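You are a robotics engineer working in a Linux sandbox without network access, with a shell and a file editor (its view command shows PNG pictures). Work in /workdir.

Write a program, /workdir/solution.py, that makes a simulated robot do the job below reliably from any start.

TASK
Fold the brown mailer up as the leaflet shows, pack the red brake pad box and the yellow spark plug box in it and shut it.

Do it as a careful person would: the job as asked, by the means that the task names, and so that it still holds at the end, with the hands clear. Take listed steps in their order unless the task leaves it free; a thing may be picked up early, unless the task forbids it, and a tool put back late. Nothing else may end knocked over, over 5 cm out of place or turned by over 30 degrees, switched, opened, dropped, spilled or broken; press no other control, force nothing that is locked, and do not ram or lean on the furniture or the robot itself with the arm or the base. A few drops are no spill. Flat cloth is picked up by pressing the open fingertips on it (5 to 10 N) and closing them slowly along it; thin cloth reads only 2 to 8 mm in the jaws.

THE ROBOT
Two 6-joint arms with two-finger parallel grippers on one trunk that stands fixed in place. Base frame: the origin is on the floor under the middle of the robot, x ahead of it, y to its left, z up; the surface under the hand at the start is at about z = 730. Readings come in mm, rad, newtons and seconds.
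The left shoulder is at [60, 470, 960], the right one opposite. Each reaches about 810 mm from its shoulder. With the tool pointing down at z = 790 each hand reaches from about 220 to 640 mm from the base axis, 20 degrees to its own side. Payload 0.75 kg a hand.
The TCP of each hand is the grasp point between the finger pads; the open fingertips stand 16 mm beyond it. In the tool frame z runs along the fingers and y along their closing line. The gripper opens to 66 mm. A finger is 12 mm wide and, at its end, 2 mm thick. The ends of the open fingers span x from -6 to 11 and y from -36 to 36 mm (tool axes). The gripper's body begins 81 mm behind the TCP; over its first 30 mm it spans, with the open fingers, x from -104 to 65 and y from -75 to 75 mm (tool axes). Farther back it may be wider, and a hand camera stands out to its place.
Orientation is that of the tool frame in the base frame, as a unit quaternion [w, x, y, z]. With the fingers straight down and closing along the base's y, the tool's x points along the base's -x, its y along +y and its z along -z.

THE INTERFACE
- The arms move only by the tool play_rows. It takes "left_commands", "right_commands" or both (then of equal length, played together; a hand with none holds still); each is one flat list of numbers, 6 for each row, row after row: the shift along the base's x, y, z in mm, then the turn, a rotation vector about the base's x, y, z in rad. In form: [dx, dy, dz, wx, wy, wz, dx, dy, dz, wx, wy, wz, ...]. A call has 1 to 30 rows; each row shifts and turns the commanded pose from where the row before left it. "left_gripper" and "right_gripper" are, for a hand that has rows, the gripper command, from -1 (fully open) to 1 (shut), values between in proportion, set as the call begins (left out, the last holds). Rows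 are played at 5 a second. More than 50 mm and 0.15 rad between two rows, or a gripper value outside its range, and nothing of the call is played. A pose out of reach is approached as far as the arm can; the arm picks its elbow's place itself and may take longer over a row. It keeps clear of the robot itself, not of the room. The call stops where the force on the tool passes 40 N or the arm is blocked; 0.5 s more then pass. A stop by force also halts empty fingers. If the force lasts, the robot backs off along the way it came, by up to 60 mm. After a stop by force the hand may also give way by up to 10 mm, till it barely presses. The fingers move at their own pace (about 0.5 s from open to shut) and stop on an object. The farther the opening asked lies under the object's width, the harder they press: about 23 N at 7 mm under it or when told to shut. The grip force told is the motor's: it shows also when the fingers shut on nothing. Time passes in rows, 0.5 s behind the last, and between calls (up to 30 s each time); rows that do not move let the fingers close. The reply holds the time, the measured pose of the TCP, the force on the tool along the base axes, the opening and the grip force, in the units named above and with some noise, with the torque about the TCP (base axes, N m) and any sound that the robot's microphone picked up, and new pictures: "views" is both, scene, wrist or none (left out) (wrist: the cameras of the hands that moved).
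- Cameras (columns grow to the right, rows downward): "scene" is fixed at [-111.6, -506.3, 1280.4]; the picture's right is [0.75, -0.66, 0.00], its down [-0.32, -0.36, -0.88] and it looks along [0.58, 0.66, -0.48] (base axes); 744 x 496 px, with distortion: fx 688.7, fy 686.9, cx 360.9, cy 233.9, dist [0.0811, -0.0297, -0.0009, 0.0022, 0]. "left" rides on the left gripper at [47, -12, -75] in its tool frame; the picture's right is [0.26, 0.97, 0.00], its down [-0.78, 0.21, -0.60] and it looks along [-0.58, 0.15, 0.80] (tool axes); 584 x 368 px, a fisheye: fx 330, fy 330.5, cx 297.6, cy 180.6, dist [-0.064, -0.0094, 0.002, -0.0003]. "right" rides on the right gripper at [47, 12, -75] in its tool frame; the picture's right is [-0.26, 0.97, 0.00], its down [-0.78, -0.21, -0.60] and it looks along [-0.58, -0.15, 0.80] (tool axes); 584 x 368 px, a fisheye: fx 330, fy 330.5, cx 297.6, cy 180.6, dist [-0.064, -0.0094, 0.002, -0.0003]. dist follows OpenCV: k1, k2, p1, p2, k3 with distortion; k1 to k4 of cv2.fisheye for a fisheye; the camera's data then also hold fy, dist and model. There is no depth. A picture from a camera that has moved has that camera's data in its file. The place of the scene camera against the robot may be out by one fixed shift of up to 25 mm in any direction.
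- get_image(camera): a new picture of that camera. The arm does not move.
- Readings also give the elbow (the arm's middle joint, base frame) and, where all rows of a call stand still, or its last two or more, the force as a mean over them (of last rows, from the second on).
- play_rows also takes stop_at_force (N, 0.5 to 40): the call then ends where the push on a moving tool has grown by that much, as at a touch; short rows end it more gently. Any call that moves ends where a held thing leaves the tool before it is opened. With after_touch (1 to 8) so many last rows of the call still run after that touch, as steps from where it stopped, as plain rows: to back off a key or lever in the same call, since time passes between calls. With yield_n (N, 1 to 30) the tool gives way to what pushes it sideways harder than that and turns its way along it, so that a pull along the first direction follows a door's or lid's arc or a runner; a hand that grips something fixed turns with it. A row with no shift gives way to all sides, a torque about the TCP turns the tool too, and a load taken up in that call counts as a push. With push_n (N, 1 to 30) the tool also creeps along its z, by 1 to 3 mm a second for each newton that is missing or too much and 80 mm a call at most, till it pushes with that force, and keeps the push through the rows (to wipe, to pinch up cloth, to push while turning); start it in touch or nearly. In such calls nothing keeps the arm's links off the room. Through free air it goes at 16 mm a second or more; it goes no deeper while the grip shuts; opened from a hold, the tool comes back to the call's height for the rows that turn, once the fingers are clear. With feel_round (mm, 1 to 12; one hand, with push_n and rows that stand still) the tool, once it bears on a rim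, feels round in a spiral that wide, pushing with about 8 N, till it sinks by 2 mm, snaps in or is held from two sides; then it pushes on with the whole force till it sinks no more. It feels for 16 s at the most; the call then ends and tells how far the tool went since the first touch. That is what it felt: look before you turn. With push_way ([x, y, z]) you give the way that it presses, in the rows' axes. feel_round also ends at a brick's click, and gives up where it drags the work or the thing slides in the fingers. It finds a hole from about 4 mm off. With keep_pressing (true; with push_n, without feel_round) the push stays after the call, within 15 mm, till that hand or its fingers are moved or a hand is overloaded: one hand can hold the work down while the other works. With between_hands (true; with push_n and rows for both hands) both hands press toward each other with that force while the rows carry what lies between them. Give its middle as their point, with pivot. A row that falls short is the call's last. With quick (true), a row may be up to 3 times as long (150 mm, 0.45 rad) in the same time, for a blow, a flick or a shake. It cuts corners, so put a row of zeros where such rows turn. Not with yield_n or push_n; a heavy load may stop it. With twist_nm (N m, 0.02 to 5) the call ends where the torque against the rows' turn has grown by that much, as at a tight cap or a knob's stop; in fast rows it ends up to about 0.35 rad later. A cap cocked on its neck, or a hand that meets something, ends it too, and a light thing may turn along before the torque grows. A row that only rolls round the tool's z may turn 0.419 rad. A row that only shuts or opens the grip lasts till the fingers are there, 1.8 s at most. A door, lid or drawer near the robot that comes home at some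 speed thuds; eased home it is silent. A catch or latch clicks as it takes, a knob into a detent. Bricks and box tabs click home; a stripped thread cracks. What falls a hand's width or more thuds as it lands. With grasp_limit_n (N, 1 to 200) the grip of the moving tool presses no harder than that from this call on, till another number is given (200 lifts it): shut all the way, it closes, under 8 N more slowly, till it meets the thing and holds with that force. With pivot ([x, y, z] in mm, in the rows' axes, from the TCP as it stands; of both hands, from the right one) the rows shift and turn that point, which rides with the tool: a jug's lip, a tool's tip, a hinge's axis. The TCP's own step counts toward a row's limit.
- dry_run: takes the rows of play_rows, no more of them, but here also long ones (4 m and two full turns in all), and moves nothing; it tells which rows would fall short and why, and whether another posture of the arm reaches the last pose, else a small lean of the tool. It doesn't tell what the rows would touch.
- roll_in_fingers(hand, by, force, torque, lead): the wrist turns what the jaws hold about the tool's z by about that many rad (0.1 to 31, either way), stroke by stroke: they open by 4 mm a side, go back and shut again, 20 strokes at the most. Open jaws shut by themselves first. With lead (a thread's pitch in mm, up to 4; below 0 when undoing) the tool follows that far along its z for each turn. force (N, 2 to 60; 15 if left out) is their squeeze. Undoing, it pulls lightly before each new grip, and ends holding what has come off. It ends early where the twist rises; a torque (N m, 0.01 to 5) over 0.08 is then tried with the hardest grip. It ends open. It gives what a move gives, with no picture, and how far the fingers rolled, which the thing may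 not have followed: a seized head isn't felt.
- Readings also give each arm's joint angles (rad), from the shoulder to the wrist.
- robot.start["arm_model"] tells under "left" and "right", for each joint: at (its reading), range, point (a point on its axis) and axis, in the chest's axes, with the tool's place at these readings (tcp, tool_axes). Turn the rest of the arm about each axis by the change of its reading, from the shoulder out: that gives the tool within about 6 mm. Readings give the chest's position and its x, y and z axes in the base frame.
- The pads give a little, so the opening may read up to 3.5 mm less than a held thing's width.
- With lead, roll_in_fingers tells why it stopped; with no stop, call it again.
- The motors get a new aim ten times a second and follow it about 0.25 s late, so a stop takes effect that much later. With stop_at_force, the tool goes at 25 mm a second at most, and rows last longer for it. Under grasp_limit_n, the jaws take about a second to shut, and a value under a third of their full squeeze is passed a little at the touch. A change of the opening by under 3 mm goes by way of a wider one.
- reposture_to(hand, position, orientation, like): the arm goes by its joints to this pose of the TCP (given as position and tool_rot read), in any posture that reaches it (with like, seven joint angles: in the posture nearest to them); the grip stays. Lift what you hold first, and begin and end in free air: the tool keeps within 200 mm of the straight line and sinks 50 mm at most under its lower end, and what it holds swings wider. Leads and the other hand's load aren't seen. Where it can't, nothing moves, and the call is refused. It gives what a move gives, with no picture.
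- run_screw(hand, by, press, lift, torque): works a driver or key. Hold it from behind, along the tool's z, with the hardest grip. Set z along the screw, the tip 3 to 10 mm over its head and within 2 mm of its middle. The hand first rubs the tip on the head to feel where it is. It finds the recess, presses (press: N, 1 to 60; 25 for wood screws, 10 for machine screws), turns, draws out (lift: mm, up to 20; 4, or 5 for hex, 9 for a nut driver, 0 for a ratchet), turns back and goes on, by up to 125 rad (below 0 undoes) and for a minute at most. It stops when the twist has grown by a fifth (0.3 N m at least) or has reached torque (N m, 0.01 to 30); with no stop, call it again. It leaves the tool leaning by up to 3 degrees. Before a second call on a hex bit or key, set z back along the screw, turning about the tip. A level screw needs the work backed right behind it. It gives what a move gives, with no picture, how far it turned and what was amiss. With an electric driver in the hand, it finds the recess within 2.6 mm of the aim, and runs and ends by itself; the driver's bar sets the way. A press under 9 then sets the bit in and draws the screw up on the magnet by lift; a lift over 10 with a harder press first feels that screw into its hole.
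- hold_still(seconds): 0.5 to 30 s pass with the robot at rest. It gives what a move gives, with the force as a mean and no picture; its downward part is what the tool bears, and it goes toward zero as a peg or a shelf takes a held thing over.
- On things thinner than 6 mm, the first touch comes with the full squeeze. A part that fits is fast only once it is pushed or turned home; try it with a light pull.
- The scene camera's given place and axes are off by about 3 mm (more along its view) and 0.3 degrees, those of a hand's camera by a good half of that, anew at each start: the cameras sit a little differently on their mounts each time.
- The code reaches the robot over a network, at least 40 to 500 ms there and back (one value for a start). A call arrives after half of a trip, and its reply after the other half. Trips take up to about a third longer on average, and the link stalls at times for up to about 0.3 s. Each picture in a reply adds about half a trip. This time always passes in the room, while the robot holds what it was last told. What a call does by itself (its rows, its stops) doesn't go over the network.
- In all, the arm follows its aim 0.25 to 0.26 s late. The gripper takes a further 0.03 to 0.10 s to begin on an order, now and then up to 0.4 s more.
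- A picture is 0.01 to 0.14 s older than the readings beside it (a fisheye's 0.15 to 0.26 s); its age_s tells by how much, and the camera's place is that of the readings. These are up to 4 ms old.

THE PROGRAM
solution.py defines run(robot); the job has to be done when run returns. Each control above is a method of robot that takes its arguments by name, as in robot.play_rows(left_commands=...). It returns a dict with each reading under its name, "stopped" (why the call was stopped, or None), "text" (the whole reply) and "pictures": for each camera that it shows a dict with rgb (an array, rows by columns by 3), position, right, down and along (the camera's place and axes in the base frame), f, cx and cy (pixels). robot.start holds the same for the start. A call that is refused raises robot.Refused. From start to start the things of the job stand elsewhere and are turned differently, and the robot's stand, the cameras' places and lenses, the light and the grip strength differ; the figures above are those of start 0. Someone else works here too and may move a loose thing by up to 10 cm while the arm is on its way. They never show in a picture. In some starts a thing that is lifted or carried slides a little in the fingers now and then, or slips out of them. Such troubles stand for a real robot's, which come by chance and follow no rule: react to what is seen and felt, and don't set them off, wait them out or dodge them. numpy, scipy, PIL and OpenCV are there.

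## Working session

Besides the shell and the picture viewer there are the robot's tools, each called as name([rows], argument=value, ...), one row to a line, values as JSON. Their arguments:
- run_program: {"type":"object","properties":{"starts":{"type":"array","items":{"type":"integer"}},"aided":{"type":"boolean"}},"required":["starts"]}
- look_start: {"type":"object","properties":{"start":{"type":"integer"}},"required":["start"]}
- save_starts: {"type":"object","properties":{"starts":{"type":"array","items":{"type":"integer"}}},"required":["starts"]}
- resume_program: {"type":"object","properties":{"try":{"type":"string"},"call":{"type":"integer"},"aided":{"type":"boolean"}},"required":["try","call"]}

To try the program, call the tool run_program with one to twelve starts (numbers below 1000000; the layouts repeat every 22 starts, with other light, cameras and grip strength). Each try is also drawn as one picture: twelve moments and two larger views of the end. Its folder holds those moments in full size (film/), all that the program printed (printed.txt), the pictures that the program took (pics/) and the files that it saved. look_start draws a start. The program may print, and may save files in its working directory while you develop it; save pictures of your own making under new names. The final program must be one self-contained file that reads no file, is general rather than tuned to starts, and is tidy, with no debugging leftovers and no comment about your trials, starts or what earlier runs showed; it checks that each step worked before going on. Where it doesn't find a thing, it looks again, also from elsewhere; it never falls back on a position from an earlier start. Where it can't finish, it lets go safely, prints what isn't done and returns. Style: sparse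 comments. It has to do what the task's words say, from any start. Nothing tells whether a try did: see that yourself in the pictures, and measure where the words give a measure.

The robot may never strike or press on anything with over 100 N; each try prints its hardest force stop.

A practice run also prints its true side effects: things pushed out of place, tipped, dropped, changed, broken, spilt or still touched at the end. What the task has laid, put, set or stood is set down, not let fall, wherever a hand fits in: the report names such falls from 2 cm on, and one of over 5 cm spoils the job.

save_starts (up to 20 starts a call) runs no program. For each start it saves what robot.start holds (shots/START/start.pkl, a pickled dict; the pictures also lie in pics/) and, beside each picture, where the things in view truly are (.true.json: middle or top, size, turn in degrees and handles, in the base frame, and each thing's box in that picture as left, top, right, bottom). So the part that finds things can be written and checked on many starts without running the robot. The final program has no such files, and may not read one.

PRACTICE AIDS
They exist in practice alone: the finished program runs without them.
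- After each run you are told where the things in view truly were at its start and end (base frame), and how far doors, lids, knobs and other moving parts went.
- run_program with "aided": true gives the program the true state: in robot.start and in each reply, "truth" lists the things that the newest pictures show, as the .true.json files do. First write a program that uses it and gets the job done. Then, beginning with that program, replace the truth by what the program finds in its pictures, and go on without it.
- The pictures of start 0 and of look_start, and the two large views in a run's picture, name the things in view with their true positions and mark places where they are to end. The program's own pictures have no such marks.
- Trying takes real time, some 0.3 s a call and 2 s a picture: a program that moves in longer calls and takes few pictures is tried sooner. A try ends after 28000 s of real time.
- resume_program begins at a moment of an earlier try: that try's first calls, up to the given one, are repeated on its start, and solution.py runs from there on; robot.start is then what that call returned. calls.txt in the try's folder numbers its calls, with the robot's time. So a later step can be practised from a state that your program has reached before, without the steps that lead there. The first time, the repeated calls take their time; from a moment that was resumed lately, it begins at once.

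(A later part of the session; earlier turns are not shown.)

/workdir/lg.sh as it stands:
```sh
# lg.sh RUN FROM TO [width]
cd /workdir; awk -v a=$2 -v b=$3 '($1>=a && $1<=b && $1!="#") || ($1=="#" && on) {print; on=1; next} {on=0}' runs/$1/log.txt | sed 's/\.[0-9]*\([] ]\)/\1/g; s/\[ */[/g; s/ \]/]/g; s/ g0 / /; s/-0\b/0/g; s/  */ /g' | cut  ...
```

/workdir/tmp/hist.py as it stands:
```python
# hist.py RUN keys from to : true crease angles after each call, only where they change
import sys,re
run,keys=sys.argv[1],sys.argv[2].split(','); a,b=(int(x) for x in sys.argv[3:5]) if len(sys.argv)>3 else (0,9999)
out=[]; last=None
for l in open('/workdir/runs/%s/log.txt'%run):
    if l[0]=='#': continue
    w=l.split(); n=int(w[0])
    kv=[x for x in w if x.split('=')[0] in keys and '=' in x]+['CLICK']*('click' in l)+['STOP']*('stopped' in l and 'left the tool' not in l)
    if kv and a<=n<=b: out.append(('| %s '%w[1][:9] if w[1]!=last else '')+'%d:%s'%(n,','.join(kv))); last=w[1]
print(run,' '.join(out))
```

run_program(starts=[1,2,10,17], aided=true)

```text
start 1: the program ran to its end; ended at 609 s after 197 calls; force stops 1, the hardest at 40 N; side effects: none; picture: runs/057_start1/film.png
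truly, at the start (base frame, mm): brown mailer middle [354.0, 38.0, 731.0], turned -57.0 degrees; red brake pad box middle [487.0, -222.0, 741.0], turned 158.0 degrees; brown mailer inside top [358.0, 41.0, 733.0], turned -57.0 degrees; yellow spark plug box middle [564.0, -140.0, 741.0], turned -109.0 degrees; brown mailer left outer wall middle [288.0, 141.0, 731.0], turned to -0.0 degrees (shut 90.0, open 0.0); round orange lens middle [405.0, -300.0, 754.0], turned -90.0 degrees; brown mailer left back ear middle [359.0, 176.0, 731.0], turned to 0.0 degrees (shut 90.0, open 0.0); round orange lens middle [305.0, -300.0, 754.0], turned -90.0 degrees; brown mailer left wall top middle [270.0, 168.0, 731.0], turned to -0.0 degrees (shut 90.0, open 0.0); brown mailer back wall middle [422.0, 82.0, 731.0], turned to -0.0 degrees (shut 90.0, open 0.0); brown mailer left front ear middle [227.0, 90.0, 731.0], turned to -0.0 degrees (shut 90.0, open 0.0); blue jet kit box middle [323.0, -163.0, 739.0], turned -121.0 degrees; brown mailer left inner wall middle [253.0, 195.0, 731.0], turned to -0.0 degrees (shut 90.0, open 0.0); brown mailer front wall middle [287.0, -5.0, 731.0], turned to 0.0 degrees (shut 90.0, open 0.0); brown mailer left lid wing middle [432.0, 212.0, 731.0], turned to 0.0 degrees (shut 90.0, open 0.0); brown mailer lid middle [488.0, 125.0, 731.0], turned to -0.0 degrees (shut 90.0, open 0.0)
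truly, at the end (base frame, mm): brown mailer middle [331.0, 135.0, 731.0], turned -60.0 degrees; red brake pad box middle [487.0, -222.0, 741.0], turned 158.0 degrees; brown mailer inside top [334.0, 137.0, 733.0], turned -60.0 degrees; yellow spark plug box middle [564.0, -140.0, 741.0], turned -109.0 degrees; brown mailer left lid wing middle [329.0, 253.0, 839.0], turned to 1.0 degrees (shut 90.0, open 0.0); brown mailer right inner wall middle [408.0, 2.0, 803.0], turned to 1.3 degrees (shut 90.0, open 0.0); brown mailer tuck flap middle [381.0, 164.0, 914.0], turned to -0.1 degrees (shut 90.0, open 0.0); brown mailer right lid wing middle [411.0, 75.0, 840.0], turned to 62.8 degrees (shut 90.0, open 0.0); brown mailer right wall top middle [398.0, 19.0, 778.0], turned to 1.2 degrees (shut 90.0, open 0.0); brown mailer lid middle [381.0, 164.0, 839.0], turned to 5.7 degrees (shut 90.0, open 0.0); brown mailer left back ear middle [314.0, 228.0, 761.0], turned to 90.5 degrees (shut 90.0, open 0.0); brown mailer right front ear middle [348.0, 40.0, 762.0], turned to 88.8 degrees (shut 90.0, open 0.0); brown mailer right outer wall middle [387.0, 37.0, 754.0], turned to 49.2 degrees (shut 90.0, open 0.0); brown mailer left front ear middle [258.0, 195.0, 762.0], turned to 93.2 degrees (shut 90.0, open 0.0); brown mailer left wall top middle [253.0, 269.0, 732.0], turned to 0.9 degrees (shut 90.0, open 0.0); brown mailer left inner wall middle [237.0, 296.0, 733.0], turned to 1.0 degrees (shut 90.0, open 0.0)
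truly, parts that move: brown mailer left outer wall turns from 90 (shut) to 0 (open) degrees: -0 at the start, -0.1 to 9.8 on the way, 0 at the end; brown mailer left back ear turns from 90 (shut) to 0 (open) degrees: 0 at the start, -15.8 to 152.9 on the way, 90.5 at the end; brown mailer left wall top turns from 90 (shut) to 0 (open) degrees: -0 at the start, -0 to 2.9 on the way, 0.9 at the end; brown mailer back wall turns from 90 (shut) to 0 (open) degrees: -0 at the start, -0 to 141.6 on the way, 84 at the end; brown mailer left front ear turns from 90 (shut) to 0 (open) degrees: -0 at the start, -14.5 to 161.4 on the way, 93.2 at the end; brown mailer left inner wall turns from 90 (shut) to 0 (open) degrees: -0 at the start, -0 to 2.4 on the way, 1 at the end; brown mailer front wall turns from 90 (shut) to 0 (open) degrees: 0 at the start, 0 to 140.6 on the way, 81.7 at the end; brown mailer left lid wing turns from 90 (shut) to 0 (open) degrees: 0 at the start, 0 to 8.4 on the way, 1 at the end
right side wall: stopped in row 4 (right hand): the force on the tool passed its limit at 40 N (the readings are from after the stop); the commanded pose is now the measured one
right side wall: the jaws shut on nothing
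trouble right side wall not done 198

start 2: the program ran to its end; ended at 930 s after 333 calls; force stops 0; side effects: none; picture: runs/057_start2/film.png
truly, at the start (base frame, mm): brown mailer middle [372.0, 30.0, 731.0], turned -93.0 degrees; red brake pad box middle [545.0, -171.0, 741.0], turned -118.0 degrees; brown mailer inside top [376.0, 30.0, 733.0], turned -93.0 degrees; yellow spark plug box middle [484.0, -243.0, 741.0], turned -87.0 degrees; brown mailer left front ear middle [300.0, 147.0, 731.0], turned to -0.0 degrees (shut 90.0, open 0.0); brown mailer left outer wall middle [380.0, 152.0, 731.0], turned to -0.0 degrees (shut 90.0, open 0.0); brown mailer left wall top middle [382.0, 185.0, 731.0], turned to -0.0 degrees (shut 90.0, open 0.0); brown mailer front wall middle [292.0, 35.0, 731.0], turned to 0.0 degrees (shut 90.0, open 0.0); brown mailer left inner wall middle [383.0, 216.0, 731.0], turned to -0.0 degrees (shut 90.0, open 0.0); brown mailer left back ear middle [458.0, 138.0, 731.0], turned to 0.0 degrees (shut 90.0, open 0.0); brown mailer back wall middle [453.0, 25.0, 731.0], turned to -0.0 degrees (shut 90.0, open 0.0); round orange lens middle [355.0, -300.0, 754.0], turned -90.0 degrees; round orange lens middle [455.0, -300.0, 754.0], turned -90.0 degrees; blue jet kit box middle [396.0, -232.0, 739.0], turned -94.0 degrees; brown mailer right front ear middle [286.0, -77.0, 731.0], turned to -0.0 degrees (shut 90.0, open 0.0); brown mailer left lid wing middle [538.0, 123.0, 731.0], turned to 0.0 degrees (shut 90.0, open 0.0)
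truly, at the end (base frame, mm): brown mailer right wall top middle [375.0, -71.0, 789.0], turned to 91.0 degrees (shut 90.0, open 0.0); brown mailer left wall top middle [376.0, 109.0, 789.0], turned to 93.2 degrees (shut 90.0, open 0.0); brown mailer right outer wall middle [375.0, -75.0, 761.0], turned to 89.5 degrees (shut 90.0, open 0.0); brown mailer left outer wall middle [376.0, 112.0, 761.0], turned to 89.5 degrees (shut 90.0, open 0.0); brown mailer right lid wing middle [378.0, -62.0, 766.0], turned to 92.1 degrees (shut 90.0, open 0.0); brown mailer left lid wing middle [379.0, 100.0, 766.0], turned to 92.7 degrees (shut 90.0, open 0.0); brown mailer right inner wall middle [375.0, -68.0, 761.0], turned to 88.3 degrees (shut 90.0, open 0.0); brown mailer left inner wall middle [376.0, 105.0, 761.0], turned to 86.1 degrees (shut 90.0, open 0.0); blue jet kit box middle [396.0, -232.0, 739.0], turned -94.0 degrees; round orange lens middle [355.0, -300.0, 754.0], turned -90.0 degrees; brown mailer lid middle [377.0, 19.0, 787.0], turned to 92.8 degrees (shut 90.0, open 0.0); brown mailer front wall middle [325.0, 19.0, 760.0], turned to 90.7 degrees (shut 90.0, open 0.0); brown mailer tuck flap middle [328.0, 19.0, 759.0], turned to 86.6 degrees (shut 90.0, open 0.0); round orange lens middle [451.0, -307.0, 754.0], turned -86.0 degrees; brown mailer back wall middle [427.0, 18.0, 761.0], turned to 89.9 degrees (shut 90.0, open 0.0); chrome reflector bowl middle [420.0, -385.0, 741.0], turned -90.0 degrees
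truly, parts that move: brown mailer left front ear turns from 90 (shut) to 0 (open) degrees: -0 at the start, -15.2 to 153.6 on the way, 89.4 at the end; brown mailer left outer wall turns from 90 (shut) to 0 (open) degrees: -0 at the start, -0.2 to 90.4 on the way, 89.5 at the end; brown mailer left wall top turns from 90 (shut) to 0 (open) degrees: -0 at the start, -0.9 to 94.9 on the way, 93.2 at the end; brown mailer front wall turns from 90 (shut) to 0 (open) degrees: 0 at the start, 0 to 139.4 on the way, 90.7 at the end; brown mailer left inner wall turns from 90 (shut) to 0 (open) degrees: -0 at the start, -0.6 to 109.4 on the way, 86.1 at the end; brown mailer left back ear turns from 90 (shut) to 0 (open) degrees: 0 at the start, -13.3 to 145.4 on the way, 89.4 at the end; brown mailer back wall turns from 90 (shut) to 0 (open) degrees: -0 at the start, -0 to 139 on the way, 89.9 at the end; brown mailer right front ear turns from 90 (shut) to 0 (open) degrees: -0 at the start, -10.2 to 153.2 on the way, 89.4 at the end

start 10: the program ran to its end; ended at 705 s after 237 calls; force stops 0; side effects: none; picture: runs/057_start10/film.png
truly, at the start (base frame, mm): brown mailer middle [343.0, 77.0, 731.0], turned -111.0 degrees; red brake pad box middle [505.0, -266.0, 741.0], turned -131.0 degrees; brown mailer inside top [346.0, 76.0, 733.0], turned -111.0 degrees; yellow spark plug box middle [483.0, -154.0, 741.0], turned -119.0 degrees; brown mailer front wall middle [268.0, 106.0, 731.0], turned to 0.0 degrees (shut 90.0, open 0.0); brown mailer left front ear middle [309.0, 211.0, 731.0], turned to -0.0 degrees (shut 90.0, open 0.0); brown mailer left outer wall middle [386.0, 192.0, 731.0], turned to -0.0 degrees (shut 90.0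, open 0.0); brown mailer left wall top middle [398.0, 222.0, 731.0], turned to -0.0 degrees (shut 90.0, open 0.0); brown mailer left back ear middle [457.0, 154.0, 731.0], turned to 0.0 degrees (shut 90.0, open 0.0); brown mailer back wall middle [418.0, 48.0, 731.0], turned to -0.0 degrees (shut 90.0, open 0.0); brown mailer left inner wall middle [409.0, 251.0, 731.0], turned to -0.0 degrees (shut 90.0, open 0.0); blue jet kit box middle [381.0, -159.0, 739.0], turned -98.0 degrees; brown mailer right front ear middle [229.0, 1.0, 731.0], turned to -0.0 degrees (shut 90.0, open 0.0); round orange lens middle [305.0, -300.0, 754.0], turned -90.0 degrees; brown mailer right inner wall middle [276.0, -97.0, 731.0], turned to -0.0 degrees (shut 90.0, open 0.0); brown mailer right outer wall middle [299.0, -37.0, 731.0], turned to -0.0 degrees (shut 90.0, open 0.0)
truly, at the end (base frame, mm): brown mailer middle [371.0, 40.0, 731.0], turned -93.0 degrees; red brake pad box middle [505.0, -266.0, 741.0], turned -131.0 degrees; brown mailer inside top [375.0, 40.0, 733.0], turned -93.0 degrees; yellow spark plug box middle [481.0, -155.0, 741.0], turned -117.0 degrees; brown mailer left lid wing middle [443.0, 140.0, 838.0], turned to -0.4 degrees (shut 90.0, open 0.0); brown mailer right lid wing middle [413.0, -45.0, 839.0], turned to 89.0 degrees (shut 90.0, open 0.0); brown mailer right wall top middle [366.0, -82.0, 785.0], turned to 37.9 degrees (shut 90.0, open 0.0); brown mailer right inner wall middle [367.0, -53.0, 794.0], turned to 70.9 degrees (shut 90.0, open 0.0); brown mailer tuck flap middle [442.0, 36.0, 913.0], turned to -0.1 degrees (shut 90.0, open 0.0); brown mailer left front ear middle [334.0, 131.0, 766.0], turned to 91.2 degrees (shut 90.0, open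 0.0); brown mailer left back ear middle [412.0, 130.0, 763.0], turned to 84.6 degrees (shut 90.0, open 0.0); brown mailer right outer wall middle [366.0, -68.0, 757.0], turned to 60.3 degrees (shut 90.0, open 0.0); brown mailer right front ear middle [326.0, -50.0, 766.0], turned to 85.2 degrees (shut 90.0, open 0.0); blue jet kit box middle [381.0, -159.0, 739.0], turned -98.0 degrees; brown mailer left inner wall middle [380.0, 226.0, 734.0], turned to 1.0 degrees (shut 90.0, open 0.0); brown mailer right back ear middle [403.0, -50.0, 763.0], turned to 94.3 degrees (shut 90.0, open 0.0)
truly, parts that move: brown mailer front wall turns from 90 (shut) to 0 (open) degrees: 0 at the start, 0 to 141 on the way, 66.5 at the end; brown mailer left front ear turns from 90 (shut) to 0 (open) degrees: -0 at the start, -15 to 153.9 on the way, 91.2 at the end; brown mailer left outer wall turns from 90 (shut) to 0 (open) degrees: -0 at the start, -0.2 to 10.6 on the way, 0.8 at the end; brown mailer left wall top turns from 90 (shut) to 0 (open) degrees: -0 at the start, -0 to 3.3 on the way, 1.1 at the end; brown mailer left back ear turns from 90 (shut) to 0 (open) degrees: 0 at the start, -15.1 to 143.3 on the way, 84.6 at the end; brown mailer back wall turns from 90 (shut) to 0 (open) degrees: -0 at the start, -0 to 141.3 on the way, 77 at the end; brown mailer left inner wall turns from 90 (shut) to 0 (open) degrees: -0 at the start, -0 to 2.8 on the way, 1 at the end; brown mailer right front ear turns from 90 (shut) to 0 (open) degrees: -0 at the start, -13.8 to 148.7 on the way, 85.2 at the end
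trouble right side wall not done 238

start 17: the program ran to its end; ended at 598 s after 202 calls; force stops 2, the hardest at 40 N; side effects: none; picture: runs/057_start17/film.png
truly, at the start (base frame, mm): brown mailer middle [315.0, 51.0, 731.0], turned -73.0 degrees; red brake pad box middle [520.0, -258.0, 741.0], turned 105.0 degrees; brown mailer inside top [318.0, 52.0, 733.0], turned -73.0 degrees; yellow spark plug box middle [386.0, -218.0, 741.0], turned -84.0 degrees; round orange lens middle [405.0, -300.0, 754.0], turned -90.0 degrees; round orange lens middle [305.0, -300.0, 754.0], turned -90.0 degrees; chrome reflector bowl middle [370.0, -385.0, 741.0], turned -90.0 degrees; large white bulb middle [280.0, -417.0, 757.0], turned -90.0 degrees; brown mailer front wall middle [238.0, 28.0, 731.0], turned to 0.0 degrees (shut 90.0, open 0.0); red reflector button middle [360.0, -457.0, 737.0], turned -90.0 degrees; blue jet kit box middle [268.0, -165.0, 739.0], turned -87.0 degrees; brown mailer right inner wall middle [369.0, -127.0, 731.0], turned to -0.0 degrees (shut 90.0, open 0.0); black lamp housing middle [485.0, -435.0, 744.0], turned -90.0 degrees; brown mailer back wall middle [392.0, 75.0, 731.0], turned to -0.0 degrees (shut 90.0, open 0.0); brown mailer right front ear middle [272.0, -79.0, 731.0], turned to -0.0 degrees (shut 90.0, open 0.0); small orange bulb middle [280.0, -465.0, 754.0], turned -90.0 degrees
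truly, at the end (base frame, mm): brown mailer middle [372.0, 98.0, 731.0], turned -86.0 degrees; red brake pad box middle [520.0, -258.0, 741.0], turned 105.0 degrees; brown mailer inside top [376.0, 98.0, 733.0], turned -86.0 degrees; yellow spark plug box middle [386.0, -218.0, 741.0], turned -84.0 degrees; brown mailer left lid wing middle [425.0, 205.0, 839.0], turned to 9.3 degrees (shut 90.0, open 0.0); brown mailer tuck flap middle [444.0, 103.0, 913.0], turned to -0.0 degrees (shut 90.0, open 0.0); brown mailer right inner wall middle [383.0, -48.0, 804.0], turned to 21.6 degrees (shut 90.0, open 0.0); brown mailer lid middle [436.0, 103.0, 839.0], turned to 1.3 degrees (shut 90.0, open 0.0); brown mailer left front ear middle [329.0, 183.0, 764.0], turned to 93.9 degrees (shut 90.0, open 0.0); brown mailer left back ear middle [398.0, 193.0, 762.0], turned to 82.1 degrees (shut 90.0, open 0.0); brown mailer right wall top middle [382.0, -39.0, 775.0], turned to 9.3 degrees (shut 90.0, open 0.0); brown mailer right lid wing middle [421.0, 20.0, 841.0], turned to 91.4 degrees (shut 90.0, open 0.0); brown mailer left outer wall middle [363.0, 220.0, 732.0], turned to 1.7 degrees (shut 90.0, open 0.0); brown mailer left wall top middle [360.0, 252.0, 733.0], turned to 1.0 degrees (shut 90.0, open 0.0); brown mailer left inner wall middle [358.0, 284.0, 735.0], turned to 1.1 degrees (shut 90.0, open 0.0); brown mailer front wall middle [313.0, 94.0, 759.0], turned to 76.0 degrees (shut 90.0, open 0.0)
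truly, parts that move: brown mailer front wall turns from 90 (shut) to 0 (open) degrees: 0 at the start, 0 to 140.1 on the way, 76 at the end; brown mailer right inner wall turns from 90 (shut) to 0 (open) degrees: -0 at the start, -7.7 to 36.7 on the way, 21.6 at the end; brown mailer back wall turns from 90 (shut) to 0 (open) degrees: -0 at the start, -0 to 140.1 on the way, 82.4 at the end; brown mailer right front ear turns from 90 (shut) to 0 (open) degrees: -0 at the start, -11.5 to 152.1 on the way, 90 at the end; brown mailer right wall top turns from 90 (shut) to 0 (open) degrees: -0 at the start, -7.4 to 22.6 on the way, 9.3 at the end; brown mailer right outer wall turns from 90 (shut) to 0 (open) degrees: -0 at the start, -0 to 98.3 on the way, 43.8 at the end; brown mailer left front ear turns from 90 (shut) to 0 (open) degrees: -0 at the start, -14.2 to 159.4 on the way, 93.9 at the end; brown mailer left outer wall turns from 90 (shut) to 0 (open) degrees: -0 at the start, -0.3 to 15.7 on the way, 1.7 at the end
right side wall: stopped in row 8 (right hand): the force on the tool passed its limit at 40 N (the readings are from after the stop); the commanded pose is now the measured one
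right side wall: stopped in row 7 (right hand): the force on the tool passed its limit at 40 N (the readings are from after the stop); the commanded pose is now the measured one
trouble right side wall not done 203
```

```bash
cd /workdir; for s in 1 2 10 17; do echo "== $s"; grep '^#' runs/057_start$s/log.txt | tr '\n' ' ' | sed 's/# track/q/g; s/# //g; s/  */ /g' | cut -c1-2300; echo; done
```

```text
== 1
STEP 0 survey calibrate misfit 2.8 edge 293 [-0.2 -0.7] [-0.9 -0.7 -0.5] [-0.9 3.4 -5. ] q q0.92 M [354.3 37.5 33. ] err[-0.1 -0.4 -0. ] STEP 1 back wall q q0.91 M [357.3 171.7 30.1] err[-0.3 -0.5 0.1] q q0.91 M [324.2 195.3 -0.6] err[ 0.3 -0.4 -0.1] q q0.91 M [396.6 185.2 3. ] err[-0.1 -0.3 -0. ] B=83/83 STEP 2 front wall q q0.86 M [399.1 206.9 2.1] err[-0.5 -0.4 -0.1] B=80/81 q q0.88 M [393.7 191.4 0.5] err[-0.1 -0.3 0. ] F=83/84 B=78/78 STEP 3 left ears q q0.92 M [379.9 127.2 1.9] err[-0.8 -0.9 -0.1] F=84/84 B=71/71 lfe=87/94 lbe=88/91 STEP 4 right ears q q0.90 M [382.3 140.1 -0.9] err[-0. -0.3 -0. ] F=84/84 B=65/66 lfe=86/94 rfe=87/89 rbe=87/86 STEP 5 right side wall q q0.75 M [382.9 38.8 -0.1] err[-0.9 -0.8 0.2] F=83/82 B=83/83 lfe=86/93 ro=12/33 ri=49/-1 rw=1/57 q q0.75 M [349.7 132.5 16.3] err[ 0.3 -0.2 0.2] F=81/82 B=86/86 lfe=86/93 ro=47/50 rt=-5/1 ri=15/1 rw=1/63 q q0.87 M [331.1 134.1 30. ] err[ 0.1 -0.1 -0. ] F=81/82 B=85/84 lfe=86/93 ro=49/49 rt=-7/1 ri=12/1 rw=1/63 TROUBLE right side wall not done 

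== 2
STEP 0 survey calibrate misfit 1.5 edge 295 [1.8 1.2] [-1.2 0.5 -2. ] [0.6 0.9 1.5] q q0.94 M [373.6 31.1 -3.5] err[-0.4 -0.2 -0.1] STEP 1 back wall q q0.91 M [331.3 186.9 -4.6] err[-0.3 -0.5 -0.1] q q0.88 M [321.2 210.5 -4.5] err[-0.2 -0.7 -0. ] q q0.89 M [395.9 191.2 1.7] err[-0.9 -0.3 -0.2] B=81/81 STEP 2 front wall q q0.89 M [391.5 189.9 -0.4] err[-0.4 -0.6 -0.1] F=83/83 B=77/76 STEP 3 left ears q q0.93 M [373.1 122.7 3.2] err[-0.5 -0.5 0. ] F=83/83 B=69/68 lfe=87/92 lbe=87/86 STEP 4 right ears q q0.90 M [384.8 140.7 -0.8] err[-0.4 -0.5 0.1] F=83/83 B=64/64 rfe=87/91 rbe=86/75 STEP 5 right side wall q q0.93 M [374.3 30.4 -2.2] err[-0.2 -1. 0.1] F=83/83 B=91/91 ro=89/90 rt=90/89 ri=90/90 STEP 6 left side wall q q0.91 M [374.1 29.8 -2.8] err[-0.3 -0.4 -0.1] F=85/85 B=90/91 lo=90/90 lt=90/94 li=90/85 STEP 7 red box find_box (array([ 547.5, -170. , 154. ]), (70, 46, 22)) find_box (array([ 547.8, -170.5, 152.5]), (70, 46, 22)) q q0.92 M [372.5 30.3 -1.5] err[-0.6 -0.3 -0. ] F=85/85 B=90/91 STEP 8 yellow box find_box (array([ 485., -242., 4.]), (86, 24, 22)) find_box (array([ 485.9, -243.2, 3.5]), (86, 24, 22)) q q0.92 M [370. 25.9 0.6] err[-0.8 -0.3 -0. ] F=85/85 B=89/90 STEP 9 right wing and tuck q q0.92 M [374. 24. 2.8] err[-0.5 -0.7 0. ] F=85/85 B=91/91 tuck=72/73 rw=89/92 STEP 10 left wing and tuck q q0.93 M [372.4 22.2 1. ] err[-0.8 -0.1 0. ] F=85/85 B=91/91 tuck=72/73 lw=89/93 STEP 11 lid crease q q0.93 M [373.4 18.6 -0.1] err[-0.8 -0.2 0.2] F=85/85 B=91/91 lid=34/34 STEP 12 shutting the lid q q0.94 M [373.9 22.4 0.5] err[-0.4 0. 0.2] F=85/85 B=91/91 lid=89/91 tuck=104/88 STEP 13 squaring the front q q0.95 M [376.2 19.6 -0.3] err[-1.2 -0.5 -0. ] F=92/91 B=89/90 lid=87/93 tuck=104/87 

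== 10
STEP 0 survey calibrate misfit 1.4 edge 297 [-8.5 -0.2] [0.4 1.2 2.2] [-0. 0.2 2. ] q q0.95 M [334.1 78.5 -20.6] err[ 0.3 -0. 0. ] STEP 1 back wall q q0.89 M [305.5 228.2 -18.1] err[ 0.7 0. -0. ] q q0.89 M [328.2 200.1 -0.4] err[ 0.4 -0.2 -0. ] q q0.90 M [395.4 192.3 1.8] err[-0.2 -0.1 0. ] B=82/82 STEP 2 front wall q q0.90 M [387.9 191.9 -1.8] err[0.1 0.5 0.1] F=84/84 B=77/77 STEP 3 left ears q q0.91 M [376.9 123.2 2.6] err[-0.2 -0.3 0. ] F=84/84 B=68/67 lfe=87/92 lbe=87/85 STEP 4 right ears q q0.90 M [381.2 142.1 -1.2] err[ 0.3 -0.4 -0. ] F=84/84 B=65/65 rfe=87/88 rbe=91/94 STEP 5 right side wall q q0.69 q q0.90 M [373.9 41.8 0.7] err[-0.3 -0.4 0. ] F=80/79 B=78/80 tuck=9/0 ro=37/36 rt=-2/-1 ri=-2/-0 rw=41/57 q q0.90 M [356. 46.6 -2.4] err[-0.5 -0.7 -0. ] F=69/79 B=74/74 ro=79/89 rt=-3/13 ri=-3/9 rw=41/60 q q0.77 M [361.8 40.7 -2.6] err[-0.6 -0.8 -0.1] F=69/66 B=76/77 ro=77/60 rt=68/38 ri=-4/71 rw=41/89 TROUBLE right side wall not done 

== 17
STEP 0 survey calibrate misfit 2.2 edge 292 [-0.2 2.4] [-0.8 0.8 0.1] [ 1.4 2.5 -3.1] q q0.94 M [314.9 49.4 16.5] err[-0.1 0.1 0.2] STEP 1 back wall q q0.91 M [335.9 179.1 14.3] err[-0.2 -0.2 0.1] q q0.93 M [324.5 193.8 -0.2] err[-0.1 0.1 -0. ] q q0.90 M [391.3 187.8 1.2] err[-0.1 -0.2 0.1] F=2/1 B=82/82 STEP 2 front wall q q0.90 M [396.9 189.3 2.5] err[-0.2 0.2 0. ] F=83/83 B=78/78 STEP 3 left ears q q0.91 M [379.2 130.7 2.4] err[-0.4 0.4 0.2] F=84/83 B=71/71 lfe=87/95 lbe=88/90 STEP 4 right ears q q0.91 M [383. 142.4 -0.4] err[-0.1 -0.2 0.2] F=84/84 B=65/66 lfe=86/95 rfe=87/90 rbe=88/85 STEP 5 right side wall q q0.55 q q0.86 M [380. 37.4 1.8] err[-1.2 0. -0.1] F=77/76 B=80/82 lfe=86/94 ro=39/32 rt=4/6 ri=4/15 rw=40/91 q q0.86 M [373.3 96.7 4.9] err[0. 0.2 0.2] F=76/76 B=81/83 lfe=86/94 ro=51/44 rt=11/9 ri=4/22 rw=40/91 q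 q0.87 M [372.2 95.9 3.6] err[-0.7 0.6 0.2] F=76/76 B=81/82 lfe=86/94 lbe=90/82 ro=50/44 rt=11/9 ri=4/22 rw=40/91 TROUBLE right side wall not done 
```

```bash
cd /workdir && for s in 1 2 10 17; do python3 tmp/hist.py 057_start$s lfe,lbe,rfe,rbe,B,F,ro,rt,ri,rw 70 175 | cut -c1-1900; done
```

```text
057_start1 | stand_wal 70:F=139,lfe=-14,rfe=-4 71:F=141,rfe=-13 72:B=78,F=88,lfe=4,rfe=-1 | drop_ear 73:F=84,lfe=1 | hold 80:F=90 | bear 82:F=88 | fold_ear 85:lfe=161 86:lfe=158 87:lfe=94 90:B=71,lbe=151 91:lbe=153 92:lbe=91 | bear 93:F=87,ro=1 | let_go 94:F=84 | hold 102:F=89 | bear 104:F=88 | fold_ear 107:rfe=146 108:rfe=150 109:rfe=89 112:B=65,rbe=143 113:B=64,rbe=144 114:rbe=86 | bear 115:B=65 | let_go 116:F=84 | hold_back 125:B=89 | raise_fla 127:ro=0 | both 129:ri=9,ro=22,rt=10 | bear 130:B=92,ro=23 | raise_fla 131:rbe=89,ri=-4,ro=72,rt=-3,rw=-2 | bear 132:B=91,ri=-6,ro=73,rt=-4,rw=3 134:B=93,rw=-1 | roll_in 135:ri=1,ro=39,rt=1,rw=25 136:rw=50 137:rw=72 138:B=92,rbe=87,rw=91 139:B=90,rbe=86,rw=113 140:B=91,rw=102 141:rw=95 142:rbe=87,rw=119 143:rw=75 144:rw=83 146:B=93,rbe=88,rw=76 148:B=85,F=88,rbe=86,rfe=90,rw=74 149:B=87,F=84,rfe=89,ro=31,rw=80 150:rw=63 | seat 152:B=88 153:rfe=87,ri=-1,ro=25,rt=-1,rw=58 154:ro=33 | bear 155:B=86 | let_go 156:B=83 157:F=82 | hold_back 162:B=82 164:B=80 165:B=88 | both 169:ro=36 | bear 170:B=91 | raise_fla 171:rbe=89,ri=3,ro=85,rt=4,rw=76 | bear 172:B=87,rfe=88,ro=84,rw=72 | both 173:B=86,ro=83,rw=69 | bear 174:B=91 | roll_in 175:ro=85,rw=77
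057_start2 | bear 71:F=87 | fold_ear 74:lfe=154 76:lfe=92 79:B=68,lbe=144 80:B=67,lbe=145 81:lbe=86 | bear 82:F=88 | let_go 83:F=83 | hold 91:F=88 | carry 92:B=68,F=90 | bear 93:F=86 | fold_ear 96:rfe=150 97:rfe=153 98:rfe=91 101:B=61,rbe=125 102:rbe=127 103:B=63,rbe=75 | bear 104:F=88 | let_go 105:B=64,F=83 | hold_back 114:B=90 | both 118:B=87,rbe=76,ri=10,ro=24,rt=11 | bear 119:ri=11,ro=23,rt=12 | raise_fla 120:B=89,rbe=88,ri=6,ro=79,rt=15 | bear 121:B=88,ri=5,ro=81,rt=13 | both 122:B=89,ri=4,ro=82,rt=12 | bear 123:B=93,rw=-5 | roll_in 125:B=92,rbe=89,ro=89,rw=-4 126:ri=5,ro=90 127:ri=12,rt=77,rw=-1 128:ri=10,ro=87,rt=86 129:ro=88,rt=90 130:ri=16,rt=92 131:rfe=93,ri=39,ro=90 132:rfe=94,ri=50,rt=93 133:rfe=90,ri=54,ro=89 134:ri=62,rt=95 135:ri=65 136:ri=110,ro=90,rt=70 138:ri=95,rt=86,CLICK | seat 143:ri=90,rt=89 | hold_side 154:ri=91 | raise_fla 160:lbe=89 | roll_in 165:lbe=90 168:lfe=97 169:lfe=96 170:lfe=90 171:F=84 172:lfe=89,ri=90,rt=90
057_start10 | hold 72:F=89 | bear 74:F=87 | fold_ear 77:lfe=154 79:lfe=92 82:B=67,lbe=141 83:B=66,lbe=143 84:lbe=85 | let_go 86:F=84 | hold 94:B=67,F=89 | fold_ear 99:rfe=147 100:rfe=149 101:rfe=88 104:B=65,rbe=156 105:rbe=158 106:rbe=94 | let_go 108:F=84 | hold_back 117:B=90 | both 121:ri=8,ro=24,rt=9 | bear 122:B=93 | raise_fla 123:ri=-6,ro=74,rt=-4,rw=-1 | bear 124:B=91,rw=2 | both 125:rw=1 | bear 126:B=92,rw=-1 | roll_in 127:ri=1,ro=40,rt=1,rw=20 128:rw=49 129:ro=38,rw=66 130:rw=128 131:rw=124 132:rw=112 133:rw=105 134:rw=129 135:rw=127 136:F=83,rfe=90,rw=110 137:rfe=93,rw=111 138:F=81,rbe=104,rfe=104,rw=95 139:B=91,rbe=103,rw=93 140:B=84,F=86,rbe=94,rfe=105,rw=89 141:B=82,F=82,rbe=89,rfe=98,ro=34,rw=95 142:F=79,rfe=89,rw=71 | seat 144:B=79,rw=74 145:ri=-0,ro=26,rt=-1,rw=61 146:ro=36 | bear 147:B=82,rw=57 | let_go 148:B=80 | hold_back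 156:B=77 158:B=74 159:B=83 | bear 164:B=86,ro=37 | raise_fla 165:ri=3,ro=85,rt=4,rw=76 | bear 166:B=83,rw=75 | both 167:ro=84,rw=72 | bear 168:B=87,ro=85,rw=74 | roll_in 169:ro=86,rw=79 170:B=86,rbe=92,rfe=90,ro=90,rw=88 171:rbe=97,rfe=93,ro=91,rw=91 172:B=84,rbe=150,rfe=119,ri=-6,ro=95,rt=5,rw=107 173:B=82,rbe=142,rfe=121,ri=-1,rt=0,rw=97 174:rbe=128,rfe=111,ro=94,rw=90 175:rbe=104,rfe=99,ri=1,ro=92,rw=88
057_start17 | hold 72:F=89 | carry 73:B=77 | bear 74:F=87 | fold_ear 77:lfe=159 79:lfe=95 82:B=72,lbe=150 83:lbe=152 84:lbe=90 | let_go 86:F=83 | hold 94:F=88 | bear 96:F=87 | fold_ear 99:rfe=150 100:rfe=152 101:rfe=90 104:B=67,rbe=142 105:B=65 106:rbe=85 | bear 107:F=88 | let_go 108:F=84 | hold_back 117:B=90 | both 121:ri=8,ro=27,rt=9 | bear 122:B=92 | raise_fla 123:rbe=89,ri=-8,ro=75,rt=-5 | bear 124:B=90,rw=2 | both 125:ro=76,rt=-7,rw=0 | bear 126:B=93,ri=-7,ro=74,rt=-5,rw=-2 | roll_in 127:B=91,ri=2,ro=67,rt=3,rw=2 128:B=88,rbe=88,ri=-6,ro=74,rt=-5,rw=5 129:B=87,rt=-7,rw=6 130:B=79,rbe=85,ri=1,ro=70,rt=3,rw=31 131:rw=32 132:B=80,lbe=89 133:rw=30 134:rbe=88,ri=2,ro=82,rt=4,rw=68 135:rbe=89,ri=5,ro=88,rt=7,rw=107 136:lbe=88,rbe=99,rfe=104,ri=10,ro=92,rt=9,rw=135 137:rbe=105,rfe=115,rt=8,rw=137 138:lbe=85,rbe=88,rfe=90,ri=23,ro=84,rt=18,rw=139 140:lbe=84,rbe=97,rfe=99,ri=37,ro=91,rt=23,rw=158 141:B=78,lbe=85,rbe=148,rfe=141,ri=26,ro=98,rt=15 142:B=80,lbe=82,rbe=89,rfe=91,ri=14,ro=89,rt=8,rw=126 | seat 143:rbe=86,ri=17,ro=53,rt=9,rw=92 144:B=80,ri=19,ro=43 145:ri=16,ro=20,rt=6 146:ro=32 | bear 147:B=86 | let_go 148:B=83,ro=34 149:F=76 | look 150:ro=32 | hold_back 158:B=80 159:B=91 | bear 164:B=93,rbe=88 | raise_fla 165:rbe=89,ri=24,ro=75,rt=10 | bear 166:B=89,rbe=88,ri=26,ro=74,rt=11 | both 167:B=91 | bear 168:B=93,rbe=89,ro=72 | roll_in 169:ro=75 170:ro=76 171:rw=100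 172:rfe=90,ri=14,ro=84,rt=7,rw=94,STOP | withdraw 173:B=86,rbe=86,ri=19,ro=69,rt=8,rw=92 174:ri=21,ro=56 175:ri=22,rt=10
```

```bash
cd /workdir && sh lg.sh 057_start1 121 137 200; ls runs/057_start1/film | head -20; grep -n "STEP 5" -B2 runs/057_start{1,10,17}/log.txt | cut -c1-80 | grep look
```

```text
121 park r [-28 -265 191] d[2 0 1] F[7 9 -1] o66 
122 hold_back l [91 160 94] d[-2 -1 1] F[-7 0 5] o40 
123 hold_back l [79 71 64] d[0 -1 0] F[-8 2 6] o40 
124 hold_back l [80 70 63] d[1 -1 0] F[6 0 -1] o2 g33 M382,141,733 -1 t1
125 hold_back l [51 71 70] d[4 0 1] F[6 0 -3] o2 g33 M383,141,732 -1 t0 B=89 lid=3
126 raise_flap l [50 82 77] d[2 1 0] F[-5 1 6] o2 g33 M381,145,756 -1 t13 lo=10
127 raise_flap r [-3 -240 46] d[-2 1 1] F[-5 -5 4] o0 g23 M382,145,756 -1 t13 ro=0
128 raise_flap r [-1 -205 36] d[0 1 1] F[-6 -4 4] o0 g23 
129 both l [50 71 71] d[4 3 1] F[4 1 -2] o2 g33 | r [-1 -190 47] d[3 -4 -2] F[-6 -7 4] o0 g22 M384,144,733 -1 t1 lo=1 ri=9 ro=22 rt=10
130 bear l [47 71 70] d[16 -4 21] F[3 -3 23] o2 g33 M383,144,731 -1 t0 B=92 lid=2 ro=23
131 raise_flap r [13 -122 98] d[19 -18 -5] F[-8 -19 4] o0 g22 M383,149,740 -2 t5 lid=4 lo=5 rbe=89 ri=-4 ro=72 rt=-3 rw=-2
132 bear l [49 73 76] d[9 10 6] F[-6 5 4] o2 g32 M388,150,744 -4 t6 B=91 lid=2 lo=2 ri=-6 ro=73 rt=-4 rw=3
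133 both l [50 73 71] d[9 9 2] F[-6 9 7] o2 g33 | r [6 -115 94] d[8 -10 -8] F[9 4 -2] o0 g23 M383,35,741 -3 t6 lo=6
134 bear l [47 74 71] d[20 0 25] F[4 0 22] o2 g33 M382,35,741 -3 t6 B=93 rw=-1
135 roll_in r [61 -103 93] d[9 -4 -3] F[9 7 -3] o0 g22 M360,51,737 -18 t3 lid=4 lo=4 lw=8 ri=1 ro=39 rt=1 rw=25
136 roll_in r [55 -106 92] d[1 0 0] F[9 8 -4] o28 M360,51,736 -17 t3 rw=50
137 roll_in r [50 -109 88] d[-5 2 1] F[8 7 -4] o55 M361,50,735 -16 t2 lid=3 rw=72
00_0s.png
01_29s.png
02_57s.png
03_84s.png
04_111s.png
05_148s.png
06_186s.png
07_248s.png
08_319s.png
09_401s.png
10_500s.png
11_609s.png
```

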